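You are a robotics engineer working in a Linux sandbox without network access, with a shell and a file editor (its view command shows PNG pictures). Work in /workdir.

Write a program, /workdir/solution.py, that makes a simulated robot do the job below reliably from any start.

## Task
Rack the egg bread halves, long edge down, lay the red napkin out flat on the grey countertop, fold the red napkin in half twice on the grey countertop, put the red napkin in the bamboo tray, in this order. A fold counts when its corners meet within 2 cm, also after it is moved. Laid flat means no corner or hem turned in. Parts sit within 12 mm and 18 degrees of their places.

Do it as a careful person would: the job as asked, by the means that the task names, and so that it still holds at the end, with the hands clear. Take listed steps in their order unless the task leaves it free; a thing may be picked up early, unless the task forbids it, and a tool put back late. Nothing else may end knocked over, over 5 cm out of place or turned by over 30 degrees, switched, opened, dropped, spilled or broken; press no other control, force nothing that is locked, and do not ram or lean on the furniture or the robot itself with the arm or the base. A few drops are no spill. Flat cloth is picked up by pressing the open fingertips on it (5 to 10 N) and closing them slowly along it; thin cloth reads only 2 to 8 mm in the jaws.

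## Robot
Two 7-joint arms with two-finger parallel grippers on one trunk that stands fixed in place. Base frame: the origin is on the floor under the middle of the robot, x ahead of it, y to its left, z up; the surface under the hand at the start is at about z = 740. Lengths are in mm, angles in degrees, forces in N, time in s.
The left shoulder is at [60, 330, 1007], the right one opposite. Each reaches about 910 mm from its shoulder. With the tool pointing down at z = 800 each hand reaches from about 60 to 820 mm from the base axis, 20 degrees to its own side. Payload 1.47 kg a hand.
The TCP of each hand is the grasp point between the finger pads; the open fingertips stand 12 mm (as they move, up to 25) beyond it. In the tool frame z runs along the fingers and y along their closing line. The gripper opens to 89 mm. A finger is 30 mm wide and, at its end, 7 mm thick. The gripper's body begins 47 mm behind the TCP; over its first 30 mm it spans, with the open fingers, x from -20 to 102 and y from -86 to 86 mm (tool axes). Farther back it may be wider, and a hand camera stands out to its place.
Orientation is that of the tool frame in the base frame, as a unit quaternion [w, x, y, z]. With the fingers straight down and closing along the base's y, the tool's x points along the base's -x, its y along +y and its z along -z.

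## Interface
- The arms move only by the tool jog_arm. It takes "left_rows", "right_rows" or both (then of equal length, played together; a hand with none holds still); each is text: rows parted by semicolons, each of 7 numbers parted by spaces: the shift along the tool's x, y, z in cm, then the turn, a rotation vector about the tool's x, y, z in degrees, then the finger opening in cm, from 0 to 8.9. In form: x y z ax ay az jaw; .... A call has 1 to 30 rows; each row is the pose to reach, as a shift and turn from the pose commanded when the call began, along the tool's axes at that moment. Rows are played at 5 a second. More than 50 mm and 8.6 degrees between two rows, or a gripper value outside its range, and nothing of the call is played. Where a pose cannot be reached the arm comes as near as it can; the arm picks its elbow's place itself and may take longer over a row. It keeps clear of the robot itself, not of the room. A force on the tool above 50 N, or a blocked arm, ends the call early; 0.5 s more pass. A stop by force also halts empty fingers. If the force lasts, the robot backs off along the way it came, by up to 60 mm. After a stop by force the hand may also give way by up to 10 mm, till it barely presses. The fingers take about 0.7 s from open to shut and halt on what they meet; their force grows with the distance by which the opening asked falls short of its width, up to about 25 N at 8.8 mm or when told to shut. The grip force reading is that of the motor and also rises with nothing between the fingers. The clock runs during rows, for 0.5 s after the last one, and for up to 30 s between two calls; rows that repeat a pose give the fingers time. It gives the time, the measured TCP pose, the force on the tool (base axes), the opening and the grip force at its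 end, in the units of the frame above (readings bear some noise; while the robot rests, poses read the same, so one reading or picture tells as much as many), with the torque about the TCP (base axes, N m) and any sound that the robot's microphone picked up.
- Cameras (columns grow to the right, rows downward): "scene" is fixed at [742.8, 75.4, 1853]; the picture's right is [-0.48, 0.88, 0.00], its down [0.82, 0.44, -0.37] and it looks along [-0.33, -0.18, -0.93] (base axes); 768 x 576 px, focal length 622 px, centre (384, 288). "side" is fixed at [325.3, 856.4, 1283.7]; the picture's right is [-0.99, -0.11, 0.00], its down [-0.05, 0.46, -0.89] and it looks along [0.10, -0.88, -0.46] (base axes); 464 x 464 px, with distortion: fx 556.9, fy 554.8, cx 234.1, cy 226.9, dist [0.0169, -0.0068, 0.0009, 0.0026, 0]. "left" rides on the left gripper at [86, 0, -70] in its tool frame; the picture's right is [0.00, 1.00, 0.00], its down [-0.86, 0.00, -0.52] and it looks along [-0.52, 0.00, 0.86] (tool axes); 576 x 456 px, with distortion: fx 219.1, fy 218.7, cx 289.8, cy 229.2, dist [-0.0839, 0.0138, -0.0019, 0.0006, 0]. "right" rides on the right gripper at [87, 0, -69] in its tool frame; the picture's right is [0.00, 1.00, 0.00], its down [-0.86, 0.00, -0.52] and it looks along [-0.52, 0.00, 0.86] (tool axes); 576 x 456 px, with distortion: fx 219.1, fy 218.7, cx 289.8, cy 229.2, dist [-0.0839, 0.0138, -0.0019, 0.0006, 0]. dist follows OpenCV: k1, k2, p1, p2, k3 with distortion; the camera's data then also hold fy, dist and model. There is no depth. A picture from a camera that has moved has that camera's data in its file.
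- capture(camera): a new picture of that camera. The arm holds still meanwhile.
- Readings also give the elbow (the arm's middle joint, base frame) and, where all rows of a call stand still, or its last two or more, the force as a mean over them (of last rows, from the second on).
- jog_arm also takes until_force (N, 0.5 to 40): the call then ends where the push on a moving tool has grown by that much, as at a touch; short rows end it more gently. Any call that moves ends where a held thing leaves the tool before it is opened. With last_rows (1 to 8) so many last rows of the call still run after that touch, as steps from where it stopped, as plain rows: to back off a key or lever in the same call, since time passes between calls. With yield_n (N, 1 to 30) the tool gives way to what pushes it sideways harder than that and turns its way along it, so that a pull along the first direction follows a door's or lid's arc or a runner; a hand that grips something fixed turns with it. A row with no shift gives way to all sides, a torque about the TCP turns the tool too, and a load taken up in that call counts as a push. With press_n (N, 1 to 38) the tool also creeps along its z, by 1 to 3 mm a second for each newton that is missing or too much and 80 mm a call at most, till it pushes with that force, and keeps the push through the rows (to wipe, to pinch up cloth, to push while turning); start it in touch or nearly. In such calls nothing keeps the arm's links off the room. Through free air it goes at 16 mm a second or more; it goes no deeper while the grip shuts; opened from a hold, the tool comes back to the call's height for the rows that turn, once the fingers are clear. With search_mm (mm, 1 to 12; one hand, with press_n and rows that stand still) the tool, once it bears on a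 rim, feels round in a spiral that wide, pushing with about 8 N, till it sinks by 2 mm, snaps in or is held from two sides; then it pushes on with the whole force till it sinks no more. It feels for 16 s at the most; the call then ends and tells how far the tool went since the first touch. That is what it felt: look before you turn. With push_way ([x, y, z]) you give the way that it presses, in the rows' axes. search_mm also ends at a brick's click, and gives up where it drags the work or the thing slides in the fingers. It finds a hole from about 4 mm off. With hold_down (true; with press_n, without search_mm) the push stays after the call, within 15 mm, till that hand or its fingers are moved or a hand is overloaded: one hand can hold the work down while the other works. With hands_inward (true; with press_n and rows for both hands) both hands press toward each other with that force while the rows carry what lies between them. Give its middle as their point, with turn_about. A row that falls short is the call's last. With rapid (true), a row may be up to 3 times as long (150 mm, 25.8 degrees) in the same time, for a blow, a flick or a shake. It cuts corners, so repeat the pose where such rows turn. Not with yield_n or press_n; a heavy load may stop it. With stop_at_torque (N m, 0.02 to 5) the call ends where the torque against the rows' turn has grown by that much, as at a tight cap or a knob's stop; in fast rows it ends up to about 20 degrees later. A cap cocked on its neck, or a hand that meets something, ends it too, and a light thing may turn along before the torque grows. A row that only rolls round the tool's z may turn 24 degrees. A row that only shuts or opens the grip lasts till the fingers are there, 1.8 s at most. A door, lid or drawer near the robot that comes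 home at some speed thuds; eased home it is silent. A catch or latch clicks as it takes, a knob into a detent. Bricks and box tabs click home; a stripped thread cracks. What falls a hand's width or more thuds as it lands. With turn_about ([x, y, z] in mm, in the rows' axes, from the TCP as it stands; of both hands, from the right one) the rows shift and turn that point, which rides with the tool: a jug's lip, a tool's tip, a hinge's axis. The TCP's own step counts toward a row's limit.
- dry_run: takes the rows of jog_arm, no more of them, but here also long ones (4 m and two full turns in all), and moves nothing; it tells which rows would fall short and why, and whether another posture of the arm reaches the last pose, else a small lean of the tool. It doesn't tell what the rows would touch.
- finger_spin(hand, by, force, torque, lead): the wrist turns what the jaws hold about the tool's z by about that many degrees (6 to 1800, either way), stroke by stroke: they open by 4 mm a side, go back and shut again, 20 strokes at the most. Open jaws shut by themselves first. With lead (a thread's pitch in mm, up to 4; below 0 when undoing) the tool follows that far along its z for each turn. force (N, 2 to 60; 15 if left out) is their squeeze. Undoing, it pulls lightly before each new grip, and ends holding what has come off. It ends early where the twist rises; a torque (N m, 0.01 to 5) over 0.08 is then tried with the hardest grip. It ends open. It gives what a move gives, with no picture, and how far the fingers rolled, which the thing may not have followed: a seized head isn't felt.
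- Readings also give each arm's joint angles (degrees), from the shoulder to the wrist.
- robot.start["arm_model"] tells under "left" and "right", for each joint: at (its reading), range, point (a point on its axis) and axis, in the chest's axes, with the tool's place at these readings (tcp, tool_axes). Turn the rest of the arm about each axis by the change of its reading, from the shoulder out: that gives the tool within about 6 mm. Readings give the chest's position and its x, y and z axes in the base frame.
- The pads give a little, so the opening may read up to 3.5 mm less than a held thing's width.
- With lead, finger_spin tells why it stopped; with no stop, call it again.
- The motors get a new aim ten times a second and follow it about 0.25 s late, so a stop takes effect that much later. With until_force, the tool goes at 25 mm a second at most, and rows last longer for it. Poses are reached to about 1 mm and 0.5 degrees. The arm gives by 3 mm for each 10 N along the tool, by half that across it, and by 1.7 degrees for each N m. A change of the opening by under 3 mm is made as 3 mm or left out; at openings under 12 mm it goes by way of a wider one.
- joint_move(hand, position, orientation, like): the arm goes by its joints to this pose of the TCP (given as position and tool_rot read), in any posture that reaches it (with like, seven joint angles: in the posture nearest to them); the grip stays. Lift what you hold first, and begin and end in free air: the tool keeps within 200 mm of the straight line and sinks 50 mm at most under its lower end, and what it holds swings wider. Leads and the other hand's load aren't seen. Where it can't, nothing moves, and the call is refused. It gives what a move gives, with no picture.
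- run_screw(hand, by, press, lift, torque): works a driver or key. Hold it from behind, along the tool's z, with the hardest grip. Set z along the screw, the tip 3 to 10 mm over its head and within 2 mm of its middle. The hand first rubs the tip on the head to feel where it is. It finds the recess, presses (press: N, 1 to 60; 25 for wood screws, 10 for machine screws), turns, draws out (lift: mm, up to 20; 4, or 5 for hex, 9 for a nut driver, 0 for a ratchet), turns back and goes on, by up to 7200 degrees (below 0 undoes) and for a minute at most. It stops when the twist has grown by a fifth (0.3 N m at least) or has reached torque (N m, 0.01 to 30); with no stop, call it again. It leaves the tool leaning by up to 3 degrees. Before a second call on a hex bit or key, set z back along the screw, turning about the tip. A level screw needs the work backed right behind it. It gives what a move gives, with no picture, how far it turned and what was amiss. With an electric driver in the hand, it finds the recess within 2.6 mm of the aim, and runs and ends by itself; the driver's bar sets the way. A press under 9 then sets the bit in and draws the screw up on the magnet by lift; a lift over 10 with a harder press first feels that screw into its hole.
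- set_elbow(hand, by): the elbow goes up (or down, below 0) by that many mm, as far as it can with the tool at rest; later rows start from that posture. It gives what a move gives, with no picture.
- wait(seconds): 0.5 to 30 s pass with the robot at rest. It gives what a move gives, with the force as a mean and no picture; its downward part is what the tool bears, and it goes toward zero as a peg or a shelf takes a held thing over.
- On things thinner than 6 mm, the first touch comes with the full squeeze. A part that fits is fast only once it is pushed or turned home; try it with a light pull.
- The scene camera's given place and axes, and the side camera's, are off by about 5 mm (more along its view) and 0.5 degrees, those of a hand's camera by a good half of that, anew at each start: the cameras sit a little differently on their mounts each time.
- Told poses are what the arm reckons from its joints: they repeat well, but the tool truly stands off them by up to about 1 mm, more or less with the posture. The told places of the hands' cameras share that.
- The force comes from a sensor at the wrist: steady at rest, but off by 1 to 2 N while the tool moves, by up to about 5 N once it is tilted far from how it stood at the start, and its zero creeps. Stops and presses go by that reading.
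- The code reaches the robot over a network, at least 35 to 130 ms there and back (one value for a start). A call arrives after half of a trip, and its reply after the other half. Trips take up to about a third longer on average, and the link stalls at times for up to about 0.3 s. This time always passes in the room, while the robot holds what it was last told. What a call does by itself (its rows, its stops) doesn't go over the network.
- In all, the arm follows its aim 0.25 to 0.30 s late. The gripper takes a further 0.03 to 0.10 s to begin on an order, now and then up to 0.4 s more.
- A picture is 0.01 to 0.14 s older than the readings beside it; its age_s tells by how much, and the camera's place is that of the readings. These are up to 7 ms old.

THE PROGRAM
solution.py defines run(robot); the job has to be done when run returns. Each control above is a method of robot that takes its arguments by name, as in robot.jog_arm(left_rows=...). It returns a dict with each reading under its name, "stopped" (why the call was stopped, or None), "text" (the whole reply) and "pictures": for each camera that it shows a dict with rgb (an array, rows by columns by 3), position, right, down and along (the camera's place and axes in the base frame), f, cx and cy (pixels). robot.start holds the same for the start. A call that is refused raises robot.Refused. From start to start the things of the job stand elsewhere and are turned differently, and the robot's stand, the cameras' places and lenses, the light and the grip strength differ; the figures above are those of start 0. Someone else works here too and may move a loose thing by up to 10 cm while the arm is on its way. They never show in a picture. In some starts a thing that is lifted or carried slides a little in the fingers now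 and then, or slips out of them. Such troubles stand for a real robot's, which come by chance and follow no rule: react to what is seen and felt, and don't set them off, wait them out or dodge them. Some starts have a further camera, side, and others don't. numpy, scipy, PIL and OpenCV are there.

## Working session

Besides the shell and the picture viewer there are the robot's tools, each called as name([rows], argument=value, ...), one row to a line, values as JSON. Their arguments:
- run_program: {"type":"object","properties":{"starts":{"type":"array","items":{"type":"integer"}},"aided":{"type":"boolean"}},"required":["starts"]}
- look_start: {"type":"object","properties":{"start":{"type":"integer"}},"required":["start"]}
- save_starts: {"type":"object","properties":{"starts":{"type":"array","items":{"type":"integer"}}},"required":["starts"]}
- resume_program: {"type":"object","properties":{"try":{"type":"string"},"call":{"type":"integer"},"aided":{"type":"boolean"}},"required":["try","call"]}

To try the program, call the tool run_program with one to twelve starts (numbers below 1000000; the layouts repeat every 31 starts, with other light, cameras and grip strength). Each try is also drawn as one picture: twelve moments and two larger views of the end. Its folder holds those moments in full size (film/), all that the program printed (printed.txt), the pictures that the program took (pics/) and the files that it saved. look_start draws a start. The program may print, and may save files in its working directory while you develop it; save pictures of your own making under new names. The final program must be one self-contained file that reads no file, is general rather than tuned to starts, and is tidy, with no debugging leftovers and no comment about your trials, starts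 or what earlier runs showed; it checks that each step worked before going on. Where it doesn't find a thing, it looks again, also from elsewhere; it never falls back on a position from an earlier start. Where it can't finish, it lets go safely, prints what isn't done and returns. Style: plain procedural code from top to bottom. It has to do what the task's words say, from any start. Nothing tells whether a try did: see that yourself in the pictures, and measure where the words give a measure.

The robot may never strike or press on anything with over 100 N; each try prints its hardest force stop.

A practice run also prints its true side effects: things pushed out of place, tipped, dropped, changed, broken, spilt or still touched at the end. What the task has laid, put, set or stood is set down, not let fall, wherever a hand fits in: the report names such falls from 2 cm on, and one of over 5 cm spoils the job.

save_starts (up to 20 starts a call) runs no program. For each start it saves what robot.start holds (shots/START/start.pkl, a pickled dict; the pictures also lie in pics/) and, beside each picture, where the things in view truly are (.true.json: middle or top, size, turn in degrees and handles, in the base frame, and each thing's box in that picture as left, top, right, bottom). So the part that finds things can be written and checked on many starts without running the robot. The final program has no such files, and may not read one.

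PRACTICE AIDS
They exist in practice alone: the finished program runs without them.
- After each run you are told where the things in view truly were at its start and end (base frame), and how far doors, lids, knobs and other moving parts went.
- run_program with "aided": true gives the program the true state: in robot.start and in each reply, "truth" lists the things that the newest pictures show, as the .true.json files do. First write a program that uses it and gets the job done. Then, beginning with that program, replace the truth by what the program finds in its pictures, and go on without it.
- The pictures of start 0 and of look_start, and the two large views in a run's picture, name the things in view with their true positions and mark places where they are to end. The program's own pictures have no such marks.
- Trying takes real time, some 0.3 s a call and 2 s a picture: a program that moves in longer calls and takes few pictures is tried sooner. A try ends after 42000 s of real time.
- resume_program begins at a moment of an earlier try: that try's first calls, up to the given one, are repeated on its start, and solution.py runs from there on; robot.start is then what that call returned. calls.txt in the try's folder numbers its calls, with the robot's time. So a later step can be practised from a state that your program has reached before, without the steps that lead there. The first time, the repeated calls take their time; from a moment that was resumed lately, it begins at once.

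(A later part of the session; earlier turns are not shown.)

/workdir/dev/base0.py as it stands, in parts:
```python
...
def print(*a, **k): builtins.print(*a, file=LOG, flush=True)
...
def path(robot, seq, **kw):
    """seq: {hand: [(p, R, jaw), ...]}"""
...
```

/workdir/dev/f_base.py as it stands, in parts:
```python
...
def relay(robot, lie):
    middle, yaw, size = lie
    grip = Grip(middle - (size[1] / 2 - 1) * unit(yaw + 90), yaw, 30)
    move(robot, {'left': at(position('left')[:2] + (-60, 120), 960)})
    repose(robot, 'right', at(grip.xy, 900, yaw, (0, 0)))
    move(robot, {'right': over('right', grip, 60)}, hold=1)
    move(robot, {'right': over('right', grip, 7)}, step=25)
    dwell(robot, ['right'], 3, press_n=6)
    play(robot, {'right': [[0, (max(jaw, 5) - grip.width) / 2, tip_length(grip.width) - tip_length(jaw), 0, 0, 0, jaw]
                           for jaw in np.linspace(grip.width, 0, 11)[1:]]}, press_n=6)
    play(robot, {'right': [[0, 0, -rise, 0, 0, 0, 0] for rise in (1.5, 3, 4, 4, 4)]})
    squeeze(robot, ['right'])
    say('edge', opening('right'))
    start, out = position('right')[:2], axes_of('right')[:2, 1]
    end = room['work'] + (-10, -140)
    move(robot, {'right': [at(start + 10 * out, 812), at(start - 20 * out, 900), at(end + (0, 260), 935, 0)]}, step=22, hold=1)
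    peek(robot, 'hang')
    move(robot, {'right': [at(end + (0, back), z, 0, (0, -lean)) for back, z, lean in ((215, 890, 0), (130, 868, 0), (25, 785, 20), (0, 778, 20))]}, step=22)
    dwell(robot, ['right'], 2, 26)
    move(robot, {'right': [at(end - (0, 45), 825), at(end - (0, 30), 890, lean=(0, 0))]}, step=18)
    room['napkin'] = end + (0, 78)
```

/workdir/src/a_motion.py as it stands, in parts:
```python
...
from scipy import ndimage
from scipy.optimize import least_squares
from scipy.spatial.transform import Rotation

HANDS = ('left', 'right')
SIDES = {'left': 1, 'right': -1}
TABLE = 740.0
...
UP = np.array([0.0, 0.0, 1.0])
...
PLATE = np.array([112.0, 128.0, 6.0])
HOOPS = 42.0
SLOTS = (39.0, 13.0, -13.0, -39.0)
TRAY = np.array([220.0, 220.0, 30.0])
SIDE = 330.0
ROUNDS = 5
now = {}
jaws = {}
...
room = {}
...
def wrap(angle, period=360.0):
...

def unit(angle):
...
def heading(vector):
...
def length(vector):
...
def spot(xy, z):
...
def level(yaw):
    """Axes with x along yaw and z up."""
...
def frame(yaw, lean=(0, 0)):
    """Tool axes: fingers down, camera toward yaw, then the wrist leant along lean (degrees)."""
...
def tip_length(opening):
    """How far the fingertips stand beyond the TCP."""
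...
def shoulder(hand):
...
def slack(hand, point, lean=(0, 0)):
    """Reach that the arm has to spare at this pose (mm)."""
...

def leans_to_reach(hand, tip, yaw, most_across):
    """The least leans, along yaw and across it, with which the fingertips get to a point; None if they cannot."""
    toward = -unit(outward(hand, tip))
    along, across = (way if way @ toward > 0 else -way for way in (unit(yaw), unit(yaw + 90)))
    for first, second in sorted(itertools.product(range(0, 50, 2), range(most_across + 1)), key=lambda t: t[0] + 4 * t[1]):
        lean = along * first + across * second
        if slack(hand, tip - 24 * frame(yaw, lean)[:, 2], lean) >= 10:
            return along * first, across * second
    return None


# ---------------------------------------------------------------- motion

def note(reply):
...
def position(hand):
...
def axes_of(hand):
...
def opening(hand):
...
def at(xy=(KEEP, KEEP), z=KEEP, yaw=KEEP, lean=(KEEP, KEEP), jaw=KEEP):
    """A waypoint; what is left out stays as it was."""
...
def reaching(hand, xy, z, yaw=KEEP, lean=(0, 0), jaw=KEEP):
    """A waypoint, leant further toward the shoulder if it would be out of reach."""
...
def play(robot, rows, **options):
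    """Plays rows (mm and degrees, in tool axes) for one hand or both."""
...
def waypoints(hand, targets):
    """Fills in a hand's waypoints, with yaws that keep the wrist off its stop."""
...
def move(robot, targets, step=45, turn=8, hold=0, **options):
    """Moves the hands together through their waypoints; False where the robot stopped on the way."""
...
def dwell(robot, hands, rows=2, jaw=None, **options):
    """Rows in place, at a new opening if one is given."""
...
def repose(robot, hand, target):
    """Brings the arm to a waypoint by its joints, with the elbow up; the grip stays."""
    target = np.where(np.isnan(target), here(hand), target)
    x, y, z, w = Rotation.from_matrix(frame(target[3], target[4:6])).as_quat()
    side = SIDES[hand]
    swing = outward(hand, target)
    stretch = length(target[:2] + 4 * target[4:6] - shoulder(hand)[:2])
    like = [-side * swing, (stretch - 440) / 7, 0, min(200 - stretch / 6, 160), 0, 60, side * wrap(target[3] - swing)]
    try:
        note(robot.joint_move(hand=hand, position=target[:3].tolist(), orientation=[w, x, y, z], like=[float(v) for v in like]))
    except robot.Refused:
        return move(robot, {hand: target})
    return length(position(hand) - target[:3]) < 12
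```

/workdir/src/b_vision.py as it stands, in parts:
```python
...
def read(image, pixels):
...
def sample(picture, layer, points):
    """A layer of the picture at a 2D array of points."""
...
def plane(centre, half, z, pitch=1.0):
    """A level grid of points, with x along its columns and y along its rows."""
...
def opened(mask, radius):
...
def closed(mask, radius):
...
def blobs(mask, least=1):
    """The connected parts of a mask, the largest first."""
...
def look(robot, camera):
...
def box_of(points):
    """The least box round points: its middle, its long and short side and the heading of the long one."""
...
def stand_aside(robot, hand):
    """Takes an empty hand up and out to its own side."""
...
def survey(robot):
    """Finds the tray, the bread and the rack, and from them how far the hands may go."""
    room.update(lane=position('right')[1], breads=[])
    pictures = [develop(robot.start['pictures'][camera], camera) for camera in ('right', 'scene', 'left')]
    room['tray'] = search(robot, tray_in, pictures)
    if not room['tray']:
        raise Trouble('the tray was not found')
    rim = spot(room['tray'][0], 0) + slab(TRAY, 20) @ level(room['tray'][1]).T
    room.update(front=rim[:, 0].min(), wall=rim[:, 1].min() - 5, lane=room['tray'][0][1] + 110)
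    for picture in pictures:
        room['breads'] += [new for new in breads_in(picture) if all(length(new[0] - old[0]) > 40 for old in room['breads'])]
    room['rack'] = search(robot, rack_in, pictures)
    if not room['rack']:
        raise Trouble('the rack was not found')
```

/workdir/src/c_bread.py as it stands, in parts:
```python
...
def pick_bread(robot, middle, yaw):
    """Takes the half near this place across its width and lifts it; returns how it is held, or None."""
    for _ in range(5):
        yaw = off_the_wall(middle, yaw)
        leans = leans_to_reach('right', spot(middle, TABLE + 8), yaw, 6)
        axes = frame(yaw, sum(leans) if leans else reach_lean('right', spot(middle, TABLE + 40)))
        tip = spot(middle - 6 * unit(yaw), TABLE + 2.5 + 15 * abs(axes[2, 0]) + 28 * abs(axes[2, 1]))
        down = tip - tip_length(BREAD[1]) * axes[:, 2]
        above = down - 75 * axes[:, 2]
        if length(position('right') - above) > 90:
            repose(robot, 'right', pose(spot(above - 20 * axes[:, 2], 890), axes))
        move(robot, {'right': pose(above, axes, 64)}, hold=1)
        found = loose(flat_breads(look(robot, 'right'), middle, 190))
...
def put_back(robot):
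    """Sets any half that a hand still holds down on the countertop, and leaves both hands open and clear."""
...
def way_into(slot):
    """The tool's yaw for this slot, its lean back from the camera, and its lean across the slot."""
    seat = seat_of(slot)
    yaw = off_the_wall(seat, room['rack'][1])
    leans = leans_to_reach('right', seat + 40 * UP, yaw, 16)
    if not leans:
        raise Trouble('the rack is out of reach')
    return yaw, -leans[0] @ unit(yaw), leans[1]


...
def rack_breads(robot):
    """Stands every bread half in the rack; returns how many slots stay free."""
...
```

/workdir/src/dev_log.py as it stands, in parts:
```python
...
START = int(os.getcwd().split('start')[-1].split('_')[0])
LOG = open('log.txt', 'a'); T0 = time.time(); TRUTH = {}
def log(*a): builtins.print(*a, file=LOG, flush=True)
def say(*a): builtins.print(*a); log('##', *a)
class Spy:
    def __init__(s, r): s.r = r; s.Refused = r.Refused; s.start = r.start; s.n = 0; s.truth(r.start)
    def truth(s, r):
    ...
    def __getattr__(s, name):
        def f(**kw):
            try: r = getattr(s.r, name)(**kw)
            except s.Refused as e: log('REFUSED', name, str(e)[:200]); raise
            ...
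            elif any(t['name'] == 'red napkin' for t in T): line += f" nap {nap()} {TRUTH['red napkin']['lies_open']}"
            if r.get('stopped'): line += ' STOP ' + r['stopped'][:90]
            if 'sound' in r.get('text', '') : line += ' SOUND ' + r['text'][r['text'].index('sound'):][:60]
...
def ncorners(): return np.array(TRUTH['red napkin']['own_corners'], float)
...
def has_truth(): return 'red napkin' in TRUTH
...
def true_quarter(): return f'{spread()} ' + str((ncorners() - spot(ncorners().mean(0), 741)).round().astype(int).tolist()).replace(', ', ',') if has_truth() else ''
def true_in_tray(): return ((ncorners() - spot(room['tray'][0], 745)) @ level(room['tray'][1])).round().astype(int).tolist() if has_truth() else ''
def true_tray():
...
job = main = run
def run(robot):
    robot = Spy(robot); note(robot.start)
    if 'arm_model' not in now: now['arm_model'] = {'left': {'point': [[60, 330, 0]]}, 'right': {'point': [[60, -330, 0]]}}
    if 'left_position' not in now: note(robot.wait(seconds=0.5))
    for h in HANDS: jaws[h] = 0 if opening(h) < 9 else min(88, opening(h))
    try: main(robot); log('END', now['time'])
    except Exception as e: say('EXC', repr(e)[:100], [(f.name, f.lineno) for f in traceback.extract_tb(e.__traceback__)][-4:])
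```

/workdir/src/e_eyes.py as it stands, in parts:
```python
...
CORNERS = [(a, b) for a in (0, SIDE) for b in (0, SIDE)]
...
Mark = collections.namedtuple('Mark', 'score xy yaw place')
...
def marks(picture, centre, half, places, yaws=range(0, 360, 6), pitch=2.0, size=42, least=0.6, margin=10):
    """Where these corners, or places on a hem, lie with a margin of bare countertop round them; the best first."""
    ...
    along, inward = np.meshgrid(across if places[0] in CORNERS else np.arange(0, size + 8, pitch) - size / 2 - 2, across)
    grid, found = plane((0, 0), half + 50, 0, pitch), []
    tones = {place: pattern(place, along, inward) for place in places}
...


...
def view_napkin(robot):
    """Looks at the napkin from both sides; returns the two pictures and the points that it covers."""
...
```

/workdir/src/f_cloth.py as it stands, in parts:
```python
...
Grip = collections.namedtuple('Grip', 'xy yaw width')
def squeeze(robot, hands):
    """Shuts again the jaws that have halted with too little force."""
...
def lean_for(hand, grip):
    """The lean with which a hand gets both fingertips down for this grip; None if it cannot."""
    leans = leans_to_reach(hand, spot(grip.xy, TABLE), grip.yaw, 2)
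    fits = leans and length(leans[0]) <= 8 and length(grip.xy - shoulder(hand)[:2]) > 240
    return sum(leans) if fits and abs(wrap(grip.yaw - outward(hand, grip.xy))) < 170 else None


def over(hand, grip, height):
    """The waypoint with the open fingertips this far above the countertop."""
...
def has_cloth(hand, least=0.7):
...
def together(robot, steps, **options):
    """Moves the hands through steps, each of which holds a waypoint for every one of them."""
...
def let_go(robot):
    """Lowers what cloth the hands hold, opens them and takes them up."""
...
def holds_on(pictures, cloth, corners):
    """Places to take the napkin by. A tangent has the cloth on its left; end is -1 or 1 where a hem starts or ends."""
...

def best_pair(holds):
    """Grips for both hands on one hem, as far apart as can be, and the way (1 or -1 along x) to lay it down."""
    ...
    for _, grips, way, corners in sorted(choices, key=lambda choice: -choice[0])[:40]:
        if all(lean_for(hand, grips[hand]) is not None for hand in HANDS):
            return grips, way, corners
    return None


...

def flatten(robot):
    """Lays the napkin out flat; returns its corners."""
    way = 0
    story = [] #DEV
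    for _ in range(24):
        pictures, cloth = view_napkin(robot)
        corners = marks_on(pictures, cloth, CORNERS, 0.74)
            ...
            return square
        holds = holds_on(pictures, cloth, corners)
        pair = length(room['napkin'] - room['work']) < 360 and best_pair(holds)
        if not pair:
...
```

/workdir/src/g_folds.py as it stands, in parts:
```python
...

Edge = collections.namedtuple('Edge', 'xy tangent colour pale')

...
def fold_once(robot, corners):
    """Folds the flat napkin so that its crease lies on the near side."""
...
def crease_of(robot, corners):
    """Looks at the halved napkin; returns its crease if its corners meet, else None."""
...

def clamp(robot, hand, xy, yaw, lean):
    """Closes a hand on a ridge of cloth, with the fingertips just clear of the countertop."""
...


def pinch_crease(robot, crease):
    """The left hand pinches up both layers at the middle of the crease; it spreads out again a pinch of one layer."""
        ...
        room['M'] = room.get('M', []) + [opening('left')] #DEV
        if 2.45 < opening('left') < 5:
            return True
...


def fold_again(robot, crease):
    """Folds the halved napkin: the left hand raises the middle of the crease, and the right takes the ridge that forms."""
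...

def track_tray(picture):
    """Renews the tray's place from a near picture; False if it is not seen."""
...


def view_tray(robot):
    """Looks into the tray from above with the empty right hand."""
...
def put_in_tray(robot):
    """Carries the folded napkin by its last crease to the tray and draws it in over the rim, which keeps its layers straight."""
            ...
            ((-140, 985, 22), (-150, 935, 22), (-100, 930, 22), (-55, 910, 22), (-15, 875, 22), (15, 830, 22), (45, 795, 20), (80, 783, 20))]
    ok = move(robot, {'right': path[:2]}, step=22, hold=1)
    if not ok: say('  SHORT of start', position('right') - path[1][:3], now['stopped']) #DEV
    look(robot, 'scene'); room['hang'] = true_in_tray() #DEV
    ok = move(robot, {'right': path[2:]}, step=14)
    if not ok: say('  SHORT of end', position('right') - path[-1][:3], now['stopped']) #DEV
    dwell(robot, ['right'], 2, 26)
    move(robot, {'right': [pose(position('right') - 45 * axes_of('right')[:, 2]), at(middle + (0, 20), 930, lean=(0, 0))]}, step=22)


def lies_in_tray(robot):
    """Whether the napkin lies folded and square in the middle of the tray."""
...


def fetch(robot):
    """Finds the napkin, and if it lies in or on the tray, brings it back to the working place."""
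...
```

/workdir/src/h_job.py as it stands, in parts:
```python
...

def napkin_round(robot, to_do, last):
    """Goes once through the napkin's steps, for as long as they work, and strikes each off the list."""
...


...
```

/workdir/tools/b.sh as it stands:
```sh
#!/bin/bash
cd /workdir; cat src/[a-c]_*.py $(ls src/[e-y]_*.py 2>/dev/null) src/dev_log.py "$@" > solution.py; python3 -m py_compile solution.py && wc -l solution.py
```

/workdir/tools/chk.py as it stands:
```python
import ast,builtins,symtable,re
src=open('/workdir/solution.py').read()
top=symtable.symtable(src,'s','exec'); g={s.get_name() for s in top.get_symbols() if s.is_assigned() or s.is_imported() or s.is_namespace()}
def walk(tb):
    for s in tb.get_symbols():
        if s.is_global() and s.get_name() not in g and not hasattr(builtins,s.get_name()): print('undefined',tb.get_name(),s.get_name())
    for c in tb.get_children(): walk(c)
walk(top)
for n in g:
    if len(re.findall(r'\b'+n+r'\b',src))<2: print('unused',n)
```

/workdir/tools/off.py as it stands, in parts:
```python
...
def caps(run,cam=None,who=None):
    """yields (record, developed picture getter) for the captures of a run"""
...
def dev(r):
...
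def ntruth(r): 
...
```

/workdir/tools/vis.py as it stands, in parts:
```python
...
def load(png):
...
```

View /workdir/view/a.png

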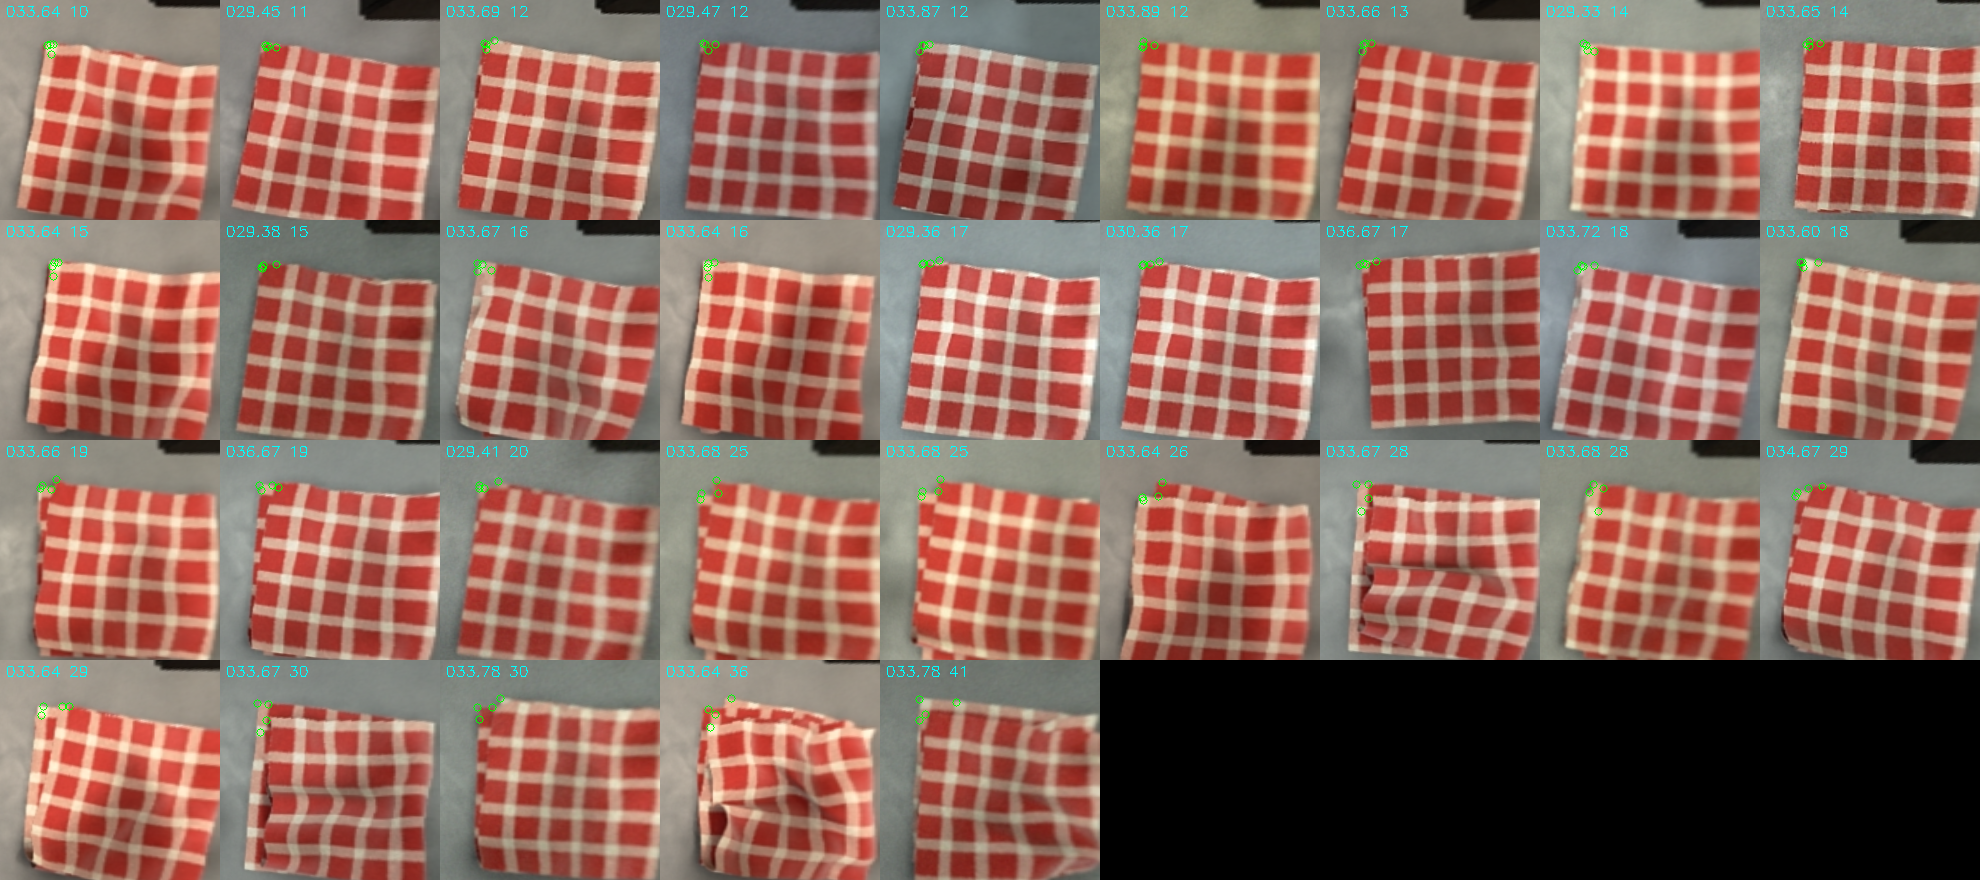

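```bash
cd /workdir; cat > /tmp/q2.py <<'E'
exec(open('/workdir/tools/off.py').read())
out=pickle.load(open('/tmp/q.pkl','rb'))
for o in out:
    if 'place' not in o:
        run,n=o['run'],o['n']
        if run[:3] in('034','036'): run,n='033_start67',229
        if run[:3]=='030': run,n='029_start36',9999
        L=open(f'runs/{run}/log.txt').read().split('\n'); R={r['n']:r for r in caps(run)}
        hs=[int(L[i-1].split()[0]) for i,l in enumerate(L) if l.startswith('## half')]
        h=max(k for k in hs if k<n); r=R[h-1] if R[h-1]['camera']=='left' else R[h]; p=dev(r); C=np.array((ntruth(r) or ntruth(R[h]))['own_corners'])
        c=C[C[:,1].argmax(),:2]; m=marks(p,c,20,CORNERS,180+np.arange(-18,19,3),least=0.4); o['place']=m[0].place
    A=level(o['yaw'])[:2,:2]; loc=o['cloth']@A; tipl=loc.max(0)
    # outline near the corner
    nearx=loc[loc[:,1]>tipl[1]-60][:,0].max(); neary=loc[loc[:,0]>tipl[0]-60][:,1].max()
    tip=A@np.array([nearx,neary])
    m=marks(o['ps']['left'],tip-A@(9,9),15,[o['place']],o['yaw']+180+np.arange(-9,10,3),pitch=1.0,size=70,least=0.3,margin=-4)
    m0=marks(o['ps']['left'],tip,16,[o['place']],o['yaw']+180+np.arange(-9,10,3),pitch=1.0,least=0.3)
    Cl=(o['C'][:,:2]-tip)@A; k=o['C'][:,2].argmax()
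    print(o['run'],round(o['sp']),'size',o['size'].round(),'t',m and ((m[0].xy-tip)@A).round(),m and round(m[0].score,2),m and round(wrap(m[0].yaw-180-o['yaw'])),'| edge',m0 and round(m0[0].score,2),'true',Cl.round().astype(int).tolist())
pickle.dump(out,open('/tmp/q.pkl','wb'))
E
python3 /tmp/q2.py
```

```text
033_start64 10 size [172. 170.] t [-1. -4.] 0.89 -3 | edge 0.84 true [[-2, -8], [-12, -10], [-3, -5], [-1, -11]]
029_start45 11 size [170. 169.] t [-3. -3.] 0.89 0 | edge 0.79 true [[-4, -8], [-4, -5], [-5, -6], [-4, -16]]
033_start69 12 size [171. 173.] t [-3. -4.] 0.89 3 | edge 0.74 true [[2, -12], [-8, -6], [-2, -3], [-3, -5]]
029_start47 12 size [170. 170.] t [-3. -4.] 0.89 0 | edge 0.78 true [[-10, -10], [-3, -4], [-4, -6], [-3, -16]]
033_start87 12 size [171. 171.] t [-1. -4.] 0.9 3 | edge 0.75 true [[-1, -10], [-10, -2], [-3, -4], [-3, -5]]
033_start89 12 size [174. 168.] t [-3. -3.] 0.91 0 | edge 0.84 true [[-6, -1], [-7, -1], [-1, -1], [-4, -12]]
033_start66 13 size [175. 170.] t [-4. -4.] 0.91 0 | edge 0.78 true [[-11, -4], [-4, -4], [-3, -5], [-2, -11]]
029_start33 14 size [177. 169.] t [-3. -4.] 0.93 0 | edge 0.81 true [[1, -1], [-1, -4], [-6, -13], [-6, -6]]
033_start65 14 size [172. 172.] t [-3. -4.] 0.9 0 | edge 0.79 true [[-6, -7], [-4, -3], [-1, -6], [-3, -17]]
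033_start64 15 size [173. 169.] t [-1. -4.] 0.89 0 | edge 0.83 true [[-1, -9], [-15, -9], [-5, -7], [0, -13]]
029_start38 15 size [172. 172.] t [-4. -3.] 0.91 0 | edge 0.81 true [[-8, -3], [-7, -2], [-5, -3], [-2, -16]]
033_start67 16 size [175. 168.] t [-4. -4.] 0.84 3 | edge 0.76 true [[-4, 2], [-12, 0], [-9, -13], [-4, -3]]
033_start64 16 size [173. 166.] t [-0. -3.] 0.91 0 | edge 0.87 true [[-2, -6], [-16, -8], [-6, -6], [0, -12]]
029_start36 17 size [171. 171.] t [-3. -4.] 0.91 0 | edge 0.81 true [[-2, -9], [-4, -1], [-3, -2], [2, -18]]
030_start36 17 size [171. 170.] t [-4. -4.] 0.91 0 | edge 0.81 true [[-2, -9], [-4, -1], [-3, -2], [2, -18]]
036_start67 17 size [168. 169.] t [-4. -4.] 0.85 3 | edge 0.71 true [[-3, -3], [-5, 1], [-4, -6], [-2, -17]]
033_start72 18 size [175. 170.] t [-3. -4.] 0.89 0 | edge 0.8 true [[-2, -2], [-3, -4], [0, -15], [-8, 1]]
033_start60 18 size [172. 169.] t [-2. -4.] 0.91 0 | edge 0.84 true [[-2, -3], [0, -19], [-3, -1], [-7, -4]]
033_start66 19 size [176. 176.] t [-4. -4.] 0.73 3 | edge 0.58 true [[-8, -1], [-5, -3], [2, -17], [-9, -12]]
036_start67 19 size [175. 172.] t [-5. -4.] 0.72 6 | edge 0.61 true [[-11, -2], [-6, 0], [-5, -13], [-6, -19]]
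029_start41 20 size [175. 172.] t [-4. -4.] 0.77 0 | edge 0.66 true [[-6, -1], [-9, -1], [-8, -6], [1, -19]]
033_start68 25 size [182. 177.] t [-5. -4.] 0.68 6 | edge 0.58 true [[-19, -2], [-13, -3], [1, -17], [-12, -20]]
033_start68 25 size [181. 184.] t [-4. -4.] 0.62 3 | edge 0.49 true [[-17, -2], [-12, -3], [1, -20], [-11, -19]]
033_start64 26 size [185. 172.] t [-4. -4.] 0.61 0 | edge 0.52 true [[-17, -4], [-15, -20], [0, -23], [-20, -6]]
033_start67 28 size [170. 173.] t [ 1. -2.] 0.55 9 | edge 0.5 true [[-3, -9], [-17, -11], [-31, -6], [-5, 3]]
033_start68 28 size [178. 173.] t [-4. -4.] 0.79 0 | edge 0.78 true [[-11, -7], [-29, -18], [-6, -21], [-3, -10]]
034_start67 29 size [174. 174.] t [-4. -4.] 0.77 3 | edge 0.59 true [[-17, 2], [-12, 1], [-6, -10], [-2, -23]]
033_start64 29 size [170. 187.] t [1. 5.] 0.6 -6 | edge 0.55 true [[-6, -4], [-3, -23], [-1, -30], [-15, -4]]
033_start67 30 size [169. 176.] t [ 1. -2.] 0.54 9 | edge 0.47 true [[-3, -9], [-20, -9], [-32, -5], [-4, 2]]
033_start78 30 size [173. 171.] t [-5. -4.] 0.75 6 | edge 0.65 true [[3, -20], [-7, -13], [-8, 2], [-20, -1]]
033_start64 36 size [177. 173.] t [ 0. -2.] 0.66 9 | edge 0.48 true [[-27, -11], [3, -31], [-9, -8], [-14, -15]]
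033_start78 41 size [183. 183.] t [-4. -4.] 0.63 3 | edge 0.55 true [[1, 0], [-20, -1], [-14, -7], [0, -37]]
```

```bash
cd /workdir; sed -i 's/grid, found = plane((0, 0), half + 50, 0, pitch), \[\]/grid, found = plane((0, 0), half + size + 8, 0, pitch), []/' src/e_eyes.py; python3 /tmp/q2.py | sed 's/_start/./'
```

```text
033.64 10 size [172. 170.] t [-1. -5.] 0.89 -3 | edge 0.84 true [[-2, -8], [-12, -10], [-3, -5], [-1, -11]]
029.45 11 size [170. 169.] t [-3. -3.] 0.89 0 | edge 0.79 true [[-4, -8], [-4, -5], [-5, -6], [-4, -16]]
033.69 12 size [171. 173.] t [-2. -6.] 0.93 0 | edge 0.74 true [[2, -12], [-8, -6], [-2, -3], [-3, -5]]
029.47 12 size [170. 170.] t [-3. -5.] 0.89 0 | edge 0.78 true [[-10, -10], [-3, -4], [-4, -6], [-3, -16]]
033.87 12 size [171. 171.] t [ 0. -6.] 0.92 0 | edge 0.75 true [[-1, -10], [-10, -2], [-3, -4], [-3, -5]]
033.89 12 size [174. 168.] t [-3. -3.] 0.91 0 | edge 0.84 true [[-6, -1], [-7, -1], [-1, -1], [-4, -12]]
033.66 13 size [175. 170.] t [-5. -5.] 0.92 0 | edge 0.78 true [[-11, -4], [-4, -4], [-3, -5], [-2, -11]]
029.33 14 size [177. 169.] t [-3. -4.] 0.93 0 | edge 0.81 true [[1, -1], [-1, -4], [-6, -13], [-6, -6]]
033.65 14 size [172. 172.] t [-1. -6.] 0.92 -3 | edge 0.79 true [[-6, -7], [-4, -3], [-1, -6], [-3, -17]]
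033.64 15 size [173. 169.] t [ 1. -7.] 0.92 -3 | edge 0.83 true [[-1, -9], [-15, -9], [-5, -7], [0, -13]]
029.38 15 size [172. 172.] t [-4. -3.] 0.91 0 | edge 0.81 true [[-8, -3], [-7, -2], [-5, -3], [-2, -16]]
033.67 16 size [175. 168.] t [-1. -9.] 0.93 -3 | edge 0.76 true [[-4, 2], [-12, 0], [-9, -13], [-4, -3]]
033.64 16 size [173. 166.] t [-0. -3.] 0.91 0 | edge 0.87 true [[-2, -6], [-16, -8], [-6, -6], [0, -12]]
029.36 17 size [171. 171.] t [-3. -4.] 0.91 0 | edge 0.81 true [[-2, -9], [-4, -1], [-3, -2], [2, -18]]
030.36 17 size [171. 170.] t [-4. -4.] 0.91 0 | edge 0.81 true [[-2, -9], [-4, -1], [-3, -2], [2, -18]]
036.67 17 size [168. 169.] t [-1. -9.] 0.93 -3 | edge 0.71 true [[-3, -3], [-5, 1], [-4, -6], [-2, -17]]
033.72 18 size [175. 170.] t [-3. -6.] 0.92 0 | edge 0.8 true [[-2, -2], [-3, -4], [0, -15], [-8, 1]]
033.60 18 size [172. 169.] t [ 0. -6.] 0.92 -3 | edge 0.84 true [[-2, -3], [0, -19], [-3, -1], [-7, -4]]
033.66 19 size [176. 176.] t [ -2. -12.] 0.91 -3 | edge 0.58 true [[-8, -1], [-5, -3], [2, -17], [-9, -12]]
036.67 19 size [175. 172.] t [ -0. -14.] 0.92 -3 | edge 0.61 true [[-11, -2], [-6, 0], [-5, -13], [-6, -19]]
029.41 20 size [175. 172.] t [-6. -9.] 0.9 -3 | edge 0.66 true [[-6, -1], [-9, -1], [-8, -6], [1, -19]]
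033.68 25 size [182. 177.] t [ -1. -17.] 0.9 -6 | edge 0.58 true [[-19, -2], [-13, -3], [1, -17], [-12, -20]]
033.68 25 size [181. 184.] t [ -0. -21.] 0.9 -6 | edge 0.49 true [[-17, -2], [-12, -3], [1, -20], [-11, -19]]
033.64 26 size [185. 172.] t [-17.  -4.] 0.9 0 | edge 0.52 true [[-17, -4], [-15, -20], [0, -23], [-20, -6]]
033.67 28 size [170. 173.] t [-16. -15.] 0.87 3 | edge 0.5 true [[-3, -9], [-17, -11], [-31, -6], [-5, 3]]
033.68 28 size [178. 173.] t [ -3. -10.] 0.91 -3 | edge 0.78 true [[-11, -7], [-29, -18], [-6, -21], [-3, -10]]
034.67 29 size [174. 174.] t [ -1. -12.] 0.92 -3 | edge 0.59 true [[-17, 2], [-12, 1], [-6, -10], [-2, -23]]
033.64 29 size [170. 187.] t [ -3. -21.] 0.91 -3 | edge 0.55 true [[-6, -4], [-3, -23], [-1, -30], [-15, -4]]
033.67 30 size [169. 176.] t [-19. -13.] 0.9 6 | edge 0.47 true [[-3, -9], [-20, -9], [-32, -5], [-4, 2]]
033.78 30 size [173. 171.] t [ -3. -13.] 0.91 0 | edge 0.65 true [[3, -20], [-7, -13], [-8, 2], [-20, -1]]
033.64 36 size [177. 173.] t [-23. -12.] 0.86 3 | edge 0.48 true [[-27, -11], [3, -31], [-9, -8], [-14, -15]]
033.78 41 size [183. 183.] t [-14. -11.] 0.92 -3 | edge 0.55 true [[1, 0], [-20, -1], [-14, -7], [0, -37]]
```

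```bash
cd /workdir; cp -r src src_033; python3 - <<'E'
def sub(path, a, b, n=1):
    s=open(path).read(); assert s.count(a)>=1, (path,a[:60]); open(path,'w').write(s.replace(a,b) if n==0 else s.replace(a,b,n))
def cut(path, start, end, new):
    s=open(path).read(); i=s.index(start); j=s.index(end,i) if end else len(s); open(path,'w').write(s[:i]+new+s[j:])
A,B,C,F,G,H=(f'src/{n}.py' for n in ('a_motion','b_vision','c_bread','f_cloth','g_folds','h_job'))
sub(A,"from scipy.optimize import least_squares\n","")
sub(A,"HOOPS = 42.0\n","")
cut(A,"def leans_to_reach","# ---------------------------------------------------------------- motion",'''def leans_to_reach(hand, tip, yaw, most_along, most_across):
    """The least leans, along yaw and across it, with which the fingertips get to a point; None if they cannot.

    As far as it can, the wrist also keeps away from the wall and from the shoulder.
    """
    def cost(leans):
        wrist = tip[:2] + 4.6 * sum(leans)
        cramped = max(room['wall'] + 100 - wrist[1], 0) + max(255 - length(wrist - shoulder(hand)[:2]), 0)
        return length(leans[0]) + 4 * length(leans[1]) + cramped

    along = np.outer(range(-most_along, most_along + 1, 2), unit(yaw))
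    across = np.outer(range(-most_across, most_across + 1), unit(yaw + 90))
    for leans in sorted(itertools.product(along, across), key=cost):
        if slack(hand, tip - 24 * frame(yaw, sum(leans))[:, 2], sum(leans)) >= 10:
            return leans
    return None


''')
sub(A,'with the elbow up; the grip stays."""','with the elbow up and off the wall; the grip stays."""')
sub(A,"    like = [-side * swing, (stretch - 440) / 7, 0, min(200 - stretch / 6, 160), 0, 60, side * wrap(target[3] - swing)]\n",
"""    upper = min(swing, max(-room['wall'] - 480, 0) / 3) if hand == 'right' and stretch < 440 else swing
    like = [-side * upper, (stretch - 440) / 7, side * (upper - swing), min(200 - stretch / 6, 160), 0, 60, side * wrap(target[3] - swing)]
""")
sub(B,"room.update(lane=position('right')[1], breads=[])","room.update(lane=position('right')[1], wall=position('right')[1] - 110, breads=[])")
sub(C,"spot(middle, TABLE + 8), yaw, 6)","spot(middle, TABLE + 8), yaw, 48, 6)")
sub(C,"seat + 40 * UP, yaw, 16)","seat + 40 * UP, yaw, 48, 16)")
sub(F,"""grip.yaw, 2)
    fits = leans and length(leans[0]) <= 8 and length""","""grip.yaw, 8, 2)
    fits = leans and length""")
sub(F,"def best_pair(holds):",'''def keep_apart(grips):
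    """Whether the hands with their cameras pass each other, on the way to these grips and while they turn the hem round."""
    ways = [waypoints(hand, [over(hand, grips[hand], 110)]) for hand in HANDS]
    span = grips['left'].xy - grips['right'].xy
    for share in np.linspace(0, 1, 9):
        coming = [(point[:2], point[3]) for point in (start + share * (end - start) for start, end in ways)]
        half = length(span) / 2 * unit(90 + wrap(heading(span) - 90) * share)
        lifting = [(SIDES[hand] * half, wrap(grips[hand].yaw) * share) for hand in HANDS]
        for hands in (coming, lifting):
            left, right = ([(xy, 56), (xy + 80 * unit(yaw), 28)] for xy, yaw in hands)
            if any(length(a - b) < r + s for a, r in left for b, s in right):
                return False
    return True


def best_pair(holds):''')
sub(F,"""[:40]:
        if all(lean_for(hand, grips[hand]) is not None for hand in HANDS):""","""[:60]:
        if all(lean_for(hand, grips[hand]) is not None for hand in HANDS) and keep_apart(grips):""")
sub(F,"def flatten(robot):",'''def round_fourth(corners, cloth):
    """Of three corners, the two beside the fourth, and between them the bit of cloth that is nearest to its place."""
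    first, last, opposite = max(itertools.permutations(corners), key=lambda trio: length(trio[0].xy - trio[1].xy))
    tip = cloth[np.linalg.norm(cloth - (first.xy + last.xy - opposite.xy), axis=1).argmin()]
    return [first, Mark(0.87, tip, opposite.yaw + 180, (None, None)), last]


def flatten(robot):''')
sub(F,"""    way = 0
    story = [] #DEV
    for _ in range(24):""","""    way, nearly = 0, 0
    story = [] #DEV
    for _ in range(18):""")
sub(F,"""        holds = holds_on(pictures, cloth, corners)
""","""        nearly += way > 0 and len(corners) == 3 and 4 * len(cloth) > 0.88 * SIDE ** 2
        if nearly == 2:
            story.append('F') #DEV
            corners, nearly = round_fourth(corners, cloth), 0
        holds = holds_on(pictures, cloth, corners)
""")
cut(G,"def clamp(","def pinch_crease","")
cut(G,"def fold_again","def track_tray",'''def take_ridge(robot, peak, far):
    """The right hand straddles the ridge near its peak, strokes it upright from there outward and closes on it."""
    for _ in range(3):
        move(robot, {'right': at(peak + 72 * far, TABLE + 90, heading(far), 12 * far, 50)})
        move(robot, {'right': at(z=TABLE + 28 + tip_length(50))}, step=25, hold=1)
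        move(robot, {'right': [at(z=TABLE + 28 + tip_length(13), jaw=13), at(), at(), at(peak + 112 * far, lean=4 * far), at(jaw=9), at(),
                               *(at(z=TABLE + height + tip_length(9)) for height in (24, 20, 16, 12))]}, step=10, hold=1)
        dwell(robot, ['right'], 2, 0)
        squeeze(robot, ['right'])
        say('  M', room.pop('M', ''), 'E', opening('right')) #DEV
        if 2.4 < opening('right') < 6:
            return has_cloth('left')
        move(robot, {'right': [at(jaw=40), at(), at(z=TABLE + 90)]}, step=25)
    return False


def lay_quarter(robot, holding):
    """Draws the hanging napkin to the right over the countertop and lets go; holding(xy, z, lean) gives the hands' waypoints."""
    end = room['work'] + (-60, -140)
    legs = [holding(end + (0, back), z, (0, -lean)) for back, z, lean in
            ((260, 932, 0), (215, 890, 0), (130, 868, 10), (45, 795, 42), (0, 780, 42), (-45, 825, 42), (-30, 890, 0))]
    together(robot, legs[:1], step=22, turn=5, hold=1)
    look(robot, 'right'); say('  hang', opening('left'), opening('right'), has_truth() and (ncorners()[:, 2] - 740).round()) #DEV
    if not together(robot, legs[1:5], step=22):
        say('  lay stopped', now['stopped']) #DEV
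        return let_go(robot)
    dwell(robot, legs[0], 2, 26)
    together(robot, legs[5:], step=18)
    room['napkin'] = end + (0, 78)
    return True


def fold_again(robot, crease):
    """Folds the halved napkin: the left hand raises the middle of the crease, and the right takes the ridge that forms."""
    far = unit(crease.tangent + 90)
    repose(robot, 'right', reaching('right', crease.xy + 195 * far, 900, heading(far), 8 * far))
    repose(robot, 'left', at(crease.xy + 10 * far, 880, heading(-far), (0, 0)))
    if not pinch_crease(robot, crease):
        return False
    peak = position('left')[:2] - 35 * far
    move(robot, {'left': at(peak, 800, lean=-15 * far), 'right': at(crease.xy + 150 * far, 850)}, step=10, hold=1)
    look(robot, 'right') #DEV
    if not (has_cloth('left') and take_ridge(robot, peak, far)):
        say('  no ridge', opening('left'), opening('right')) #DEV
        return let_go(robot)
    span = position('left') - position('right')
    slope = math.degrees(math.asin(span[2] / length(span)))
    rest, gap = length(span) * unit(0.4 * slope)[::-1]
    leans = {'left': -15 - 0.6 * slope, 'right': 4 - 0.6 * slope}

    def both(centre, z, lean, along=unit(0)):
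        return {hand: at(centre - SIDES[hand] * gap / 2 * along, z + (hand == 'left') * rest * min((z - 770) / 90, 1),
                         heading(-SIDES[hand] * along), leans[hand] * along + lean) for hand in HANDS}

    together(robot, [both((position('left') + position('right'))[:2] / 2, 860, 0, far)], step=20)
    laid = lay_quarter(robot, both)
    move(robot, {'left': at(position('left')[:2] + (-20, 170), 940, -140, (0, 0)), 'right': at(position('right')[:2] + (20, 0), 920, lean=(0, 0))})
    return laid


def mismatch(picture, cloth, yaw, place):
    """How far the top layer's corner, found by its checks, falls short of the folded napkin's outline; yaw leads to that corner."""
    axes = level(yaw)[:2, :2]
    local = cloth @ axes
    tip = axes @ [local[local[:, 1 - k] > local[:, 1 - k].max() - 60, k].max() for k in (0, 1)]
    top = marks(picture, tip - axes @ (9, 9), 15, [place], yaw + 180 + np.arange(-9, 10, 3), pitch=1.0, size=70, least=0.7, margin=-4)
    _, long, short, _ = box_of(cloth)
    room['fit'] = round(long), round(short), top and (((top[0].xy - tip) @ axes).round().tolist(), round(top[0].score, 2)) #DEV
    if not top or short < SIDE / 2 - 10:
        return math.inf
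    return max(length(top[0].xy - tip), long - SIDE / 2 - 6)


def quarter_of(robot, place):
    """Looks at the twice folded napkin; returns the grip on its last crease, the points that it covers and its mismatch."""
    pictures, cloth = view_napkin(robot)
    middle, _, _, yaw = box_of(cloth)
    yaw = wrap(yaw, 90)
    local = (cloth - middle) @ level(yaw)[:2, :2]
    grip = Grip(middle + (local[np.abs(local[:, 0]) < 20, 1].min() + 1) * unit(yaw + 90), yaw, 30)
    off = mismatch(pictures['left'], cloth, yaw, place)
    say('quarter', round(min(off, 99)), room['fit'], round(yaw), true_quarter()) #DEV
    return grip, cloth, off


# ---------------------------------------------------------------- into the tray

def still_covers(picture, cloth):
    """Whether the napkin still lies on these points, and not beside them."""
    middle, long, short, yaw = box_of(cloth)
    offsets = plane((0, 0), long / 2 + 30, 0, 3)
    points = spot(middle, TABLE + 3) + offsets @ level(yaw).T
    depth = ((long / 2, short / 2) - np.abs(offsets[..., :2])).min(-1)
    sure = (sample(picture, 'seen', points) > 0.99) & (np.abs(depth) > 7)
    wrong = (closed(sample(picture, 'tone', points) > 0.4, 3) != (depth > 0))[sure].mean()
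    log('  covers', wrong) #DEV
    return wrong < 0.04


def take_edge(robot, grip, cloth):
    """With one fingertip on the countertop beside the last crease, the other draws that crease up against it."""
    repose(robot, 'right', at(grip.xy, 900, grip.yaw, (0, 0)))
    move(robot, {'right': over('right', grip, 60)}, hold=1)
    if not still_covers(look(robot, 'right'), cloth):
        say('  MOVED') #DEV
        return False
    move(robot, {'right': over('right', grip, 7)}, step=25)
    dwell(robot, ['right'], 3, press_n=6)
    play(robot, {'right': [[0, (max(jaw, 5) - grip.width) / 2, tip_length(grip.width) - tip_length(jaw), 0, 0, 0, jaw]
                           for jaw in np.linspace(grip.width, 0, 11)[1:]]}, press_n=6)
    play(robot, {'right': [[0, 0, -rise, 0, 0, 0, 0] for rise in (1.5, 3, 4, 4, 4)]})
    squeeze(robot, ['right'])
    say('  edge', opening('right')) #DEV
    if not has_cloth('right', LAYERS):
        return False
    start, inward = position('right')[:2], unit(grip.yaw + 90)
    move(robot, {'right': [at(start - 10 * inward, 812), at(start + 20 * inward, 900), at(z=940)]}, step=22)
    squeeze(robot, ['right'])
    return True


''')
sub(G,"""    start, out = position('right')[:2], axes_of('right')[:2, 1]
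    move(robot, {'right': [at(start + 10 * out, 812), at(start - 20 * out, 900), at(z=990)]}, step=22)
    for _ in range(3):
        middle, yaw = room['tray']
        move(robot, {'right': reaching('right', middle + (-30, 70), 990, yaw + 90, 12 * unit(yaw))}, step=30, turn=5, hold=2)
""","""    move(robot, {'right': at(z=1005)}, step=25)
    for _ in range(3):
        middle, yaw = room['tray']
        repose(robot, 'right', reaching('right', middle + (-30, 70), 1005, yaw + 90, 12 * unit(yaw)))
        dwell(robot, ['right'], 2)
""")
sub(G,"""    ok = move(robot, {'right': path[:2]}, step=22, hold=1)
    if not ok: say('  SHORT of start', position('right') - path[1][:3], now['stopped']) #DEV
    look(robot, 'scene'); room['hang'] = true_in_tray() #DEV
    ok = move(robot, {'right': path[2:]}, step=14)
    if not ok: say('  SHORT of end', position('right') - path[-1][:3], now['stopped']) #DEV
""","""    move(robot, {'right': path[:2]}, step=22, hold=1)
    if length(position('right') - path[1][:3]) > 5: say('  SHORT of start', position('right') - path[1][:3], now['stopped']) #DEV
    look(robot, 'scene'); room['hang'] = true_in_tray(), opening('right') #DEV
    move(robot, {'right': path[2:]}, step=14)
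    if length(position('right') - path[-1][:3]) > 5: say('  SHORT of end', position('right') - path[-1][:3], now['stopped']) #DEV
""")
cut(G,"def lies_in_tray","def fetch",'''def lies_in_tray(robot, place):
    """Whether the napkin lies square in the middle of the tray, with its corners together."""
    picture = view_tray(robot)
    picture['position'] -= 8 * UP
    middle, yaw = room['tray']
    points = spot(middle, TABLE + 2) + plane((0, 0), TRAY[0] / 2 - 10, 0, 1.5) @ level(yaw).T
    parts = blobs(opened((sample(picture, 'warm', points) < 0.5) & (sample(picture, 'seen', points) > 0.5), 3), 4000)
    if not parts:
        say('TRAY empty') #DEV
        return False
    cloth = points[parts[0]][:, :2]
    centre, long, short, turn = box_of(cloth)
    turn = wrap(turn - yaw, 90)
    off = mismatch(picture, cloth, yaw + turn + 90, place)
    filled = len(cloth) * 1.5 ** 2 / (long * short)
    say('TRAY', (centre - middle).round(), round(turn), round(filled, 2), round(min(off, 99)), room['fit'], 'true', true_tray()) #DEV
    return length(centre - middle) < 12 and abs(turn) < 15 and filled > 0.88 and off < NEAT + 2


''')
sub(G,"if 2.45 < opening('left') < 5:","if LAYERS < opening('left') < 5:")
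sub(G,"if 2.4 < opening('right') < 6:","if LAYERS < opening('right') < 6:")
sub(G,"Edge = collections","LAYERS = 2.45  # the jaws read more than this on four layers of cloth\nNEAT = 10.0  # the mismatch up to which the corners of the folded napkin meet\nEdge = collections")
cut(H,"def napkin_round","def run(",'''def move_to_tray(robot, place, last):
    """Takes up the twice folded napkin, lays it down afresh while its corners do not meet, and puts it in the tray."""
    relaid = 0
    for _ in range(6):
        grip, cloth, off = quarter_of(robot, place)
        if off > (25, 16, NEAT)[min(relaid, 2)] and not last:
            return False
        stand_aside(robot, 'left')
        if not take_edge(robot, grip, cloth):
            let_go(robot)
        elif has_cloth('right', LAYERS) and (off <= NEAT or relaid > 1):
            put_in_tray(robot)
            return lies_in_tray(robot, place)
        else:
            lay_quarter(robot, lambda xy, z, lean: {'right': at(xy, z, 0, lean)})
            relaid += 1
    return False


def napkin_round(robot, last):
    """Goes once through the napkin's steps, for as long as they work; returns how many of them are done."""
    fetch(robot)
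    corners = flatten(robot)
    crease = fold_once(robot, corners) and crease_of(robot, corners)
    if not (crease and fold_again(robot, crease)):
        return 1
    return 3 if move_to_tray(robot, corners[2].place, last) else 1


''')
cut(H,"def run(","",'''def run(robot):
    note(robot.start)
    jaws.update({hand: min(opening(hand), 88) for hand in HANDS})
    breads, done = len(SLOTS), 0
    try:
        survey(robot)
        breads = rack_breads(robot)
        say('bread', breads, now['time']) #DEV
        room['work'] = np.array([np.clip(room['front'] + 190, 520, 565), max(75, room['rack'][0][1] + 385)])
        for rounds_left in reversed(range(ROUNDS)):
            done = napkin_round(robot, rounds_left == 0)
            if done == 3:
                break
    except (Trouble, robot.Refused) as trouble:
        print('Stopped:', trouble)
        put_back(robot)
        let_go(robot)
    for hand in HANDS:
        stand_aside(robot, hand)
    to_do = [f'rack {breads} of the bread halves'] * bool(breads) + NAPKIN_STEPS[done:]
    print('Not done: ' + '; '.join(to_do) if to_do else 'Done.')
''')
sub(H,"def move_to_tray","NAPKIN_STEPS = ['lay the napkin out flat', 'fold it twice', 'put it in the tray']\n\n\ndef move_to_tray")
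D='src/dev_log.py'
sub(D,"            if r.get('stopped'): line +=","""            if 'right_elbow' in r and 'tray' in room and r['right_elbow'][1] - room['wall'] < 135:
                line += f" ELBOW {r['right_elbow'][1] - room['wall']:.0f}"; s.low = min(getattr(s, 'low', (999,)), (round(r['right_elbow'][1] - room['wall']), who))
            if r.get('stopped') and 'until_force' not in kw and 'left the tool' not in r['stopped']: builtins.print('STOP', s.n, who, r['stopped'][:100])
            if time.time() - T0 > CAP: raise TimeoutError('cap')
            if r.get('stopped'): line +=""")
sub(D,"TRUTH = {}","TRUTH = {}; CAP = 6000")
sub(D,"    except Exception as e: say(","    except Exception as e: say(")
open(D,'a').write("    if hasattr(robot, 'low') and not callable(robot.low): say('elbow', robot.low)\n")
sub(D,"s.n = 0;","s.n = 0; s.low = (999, '');")
sub(D,"if hasattr(robot, 'low') and not callable(robot.low):","if robot.low[0] < 999:")
E
tools/b.sh; python3 tools/chk.py
```

```text
1714 solution.py
unused restore
unused START
```

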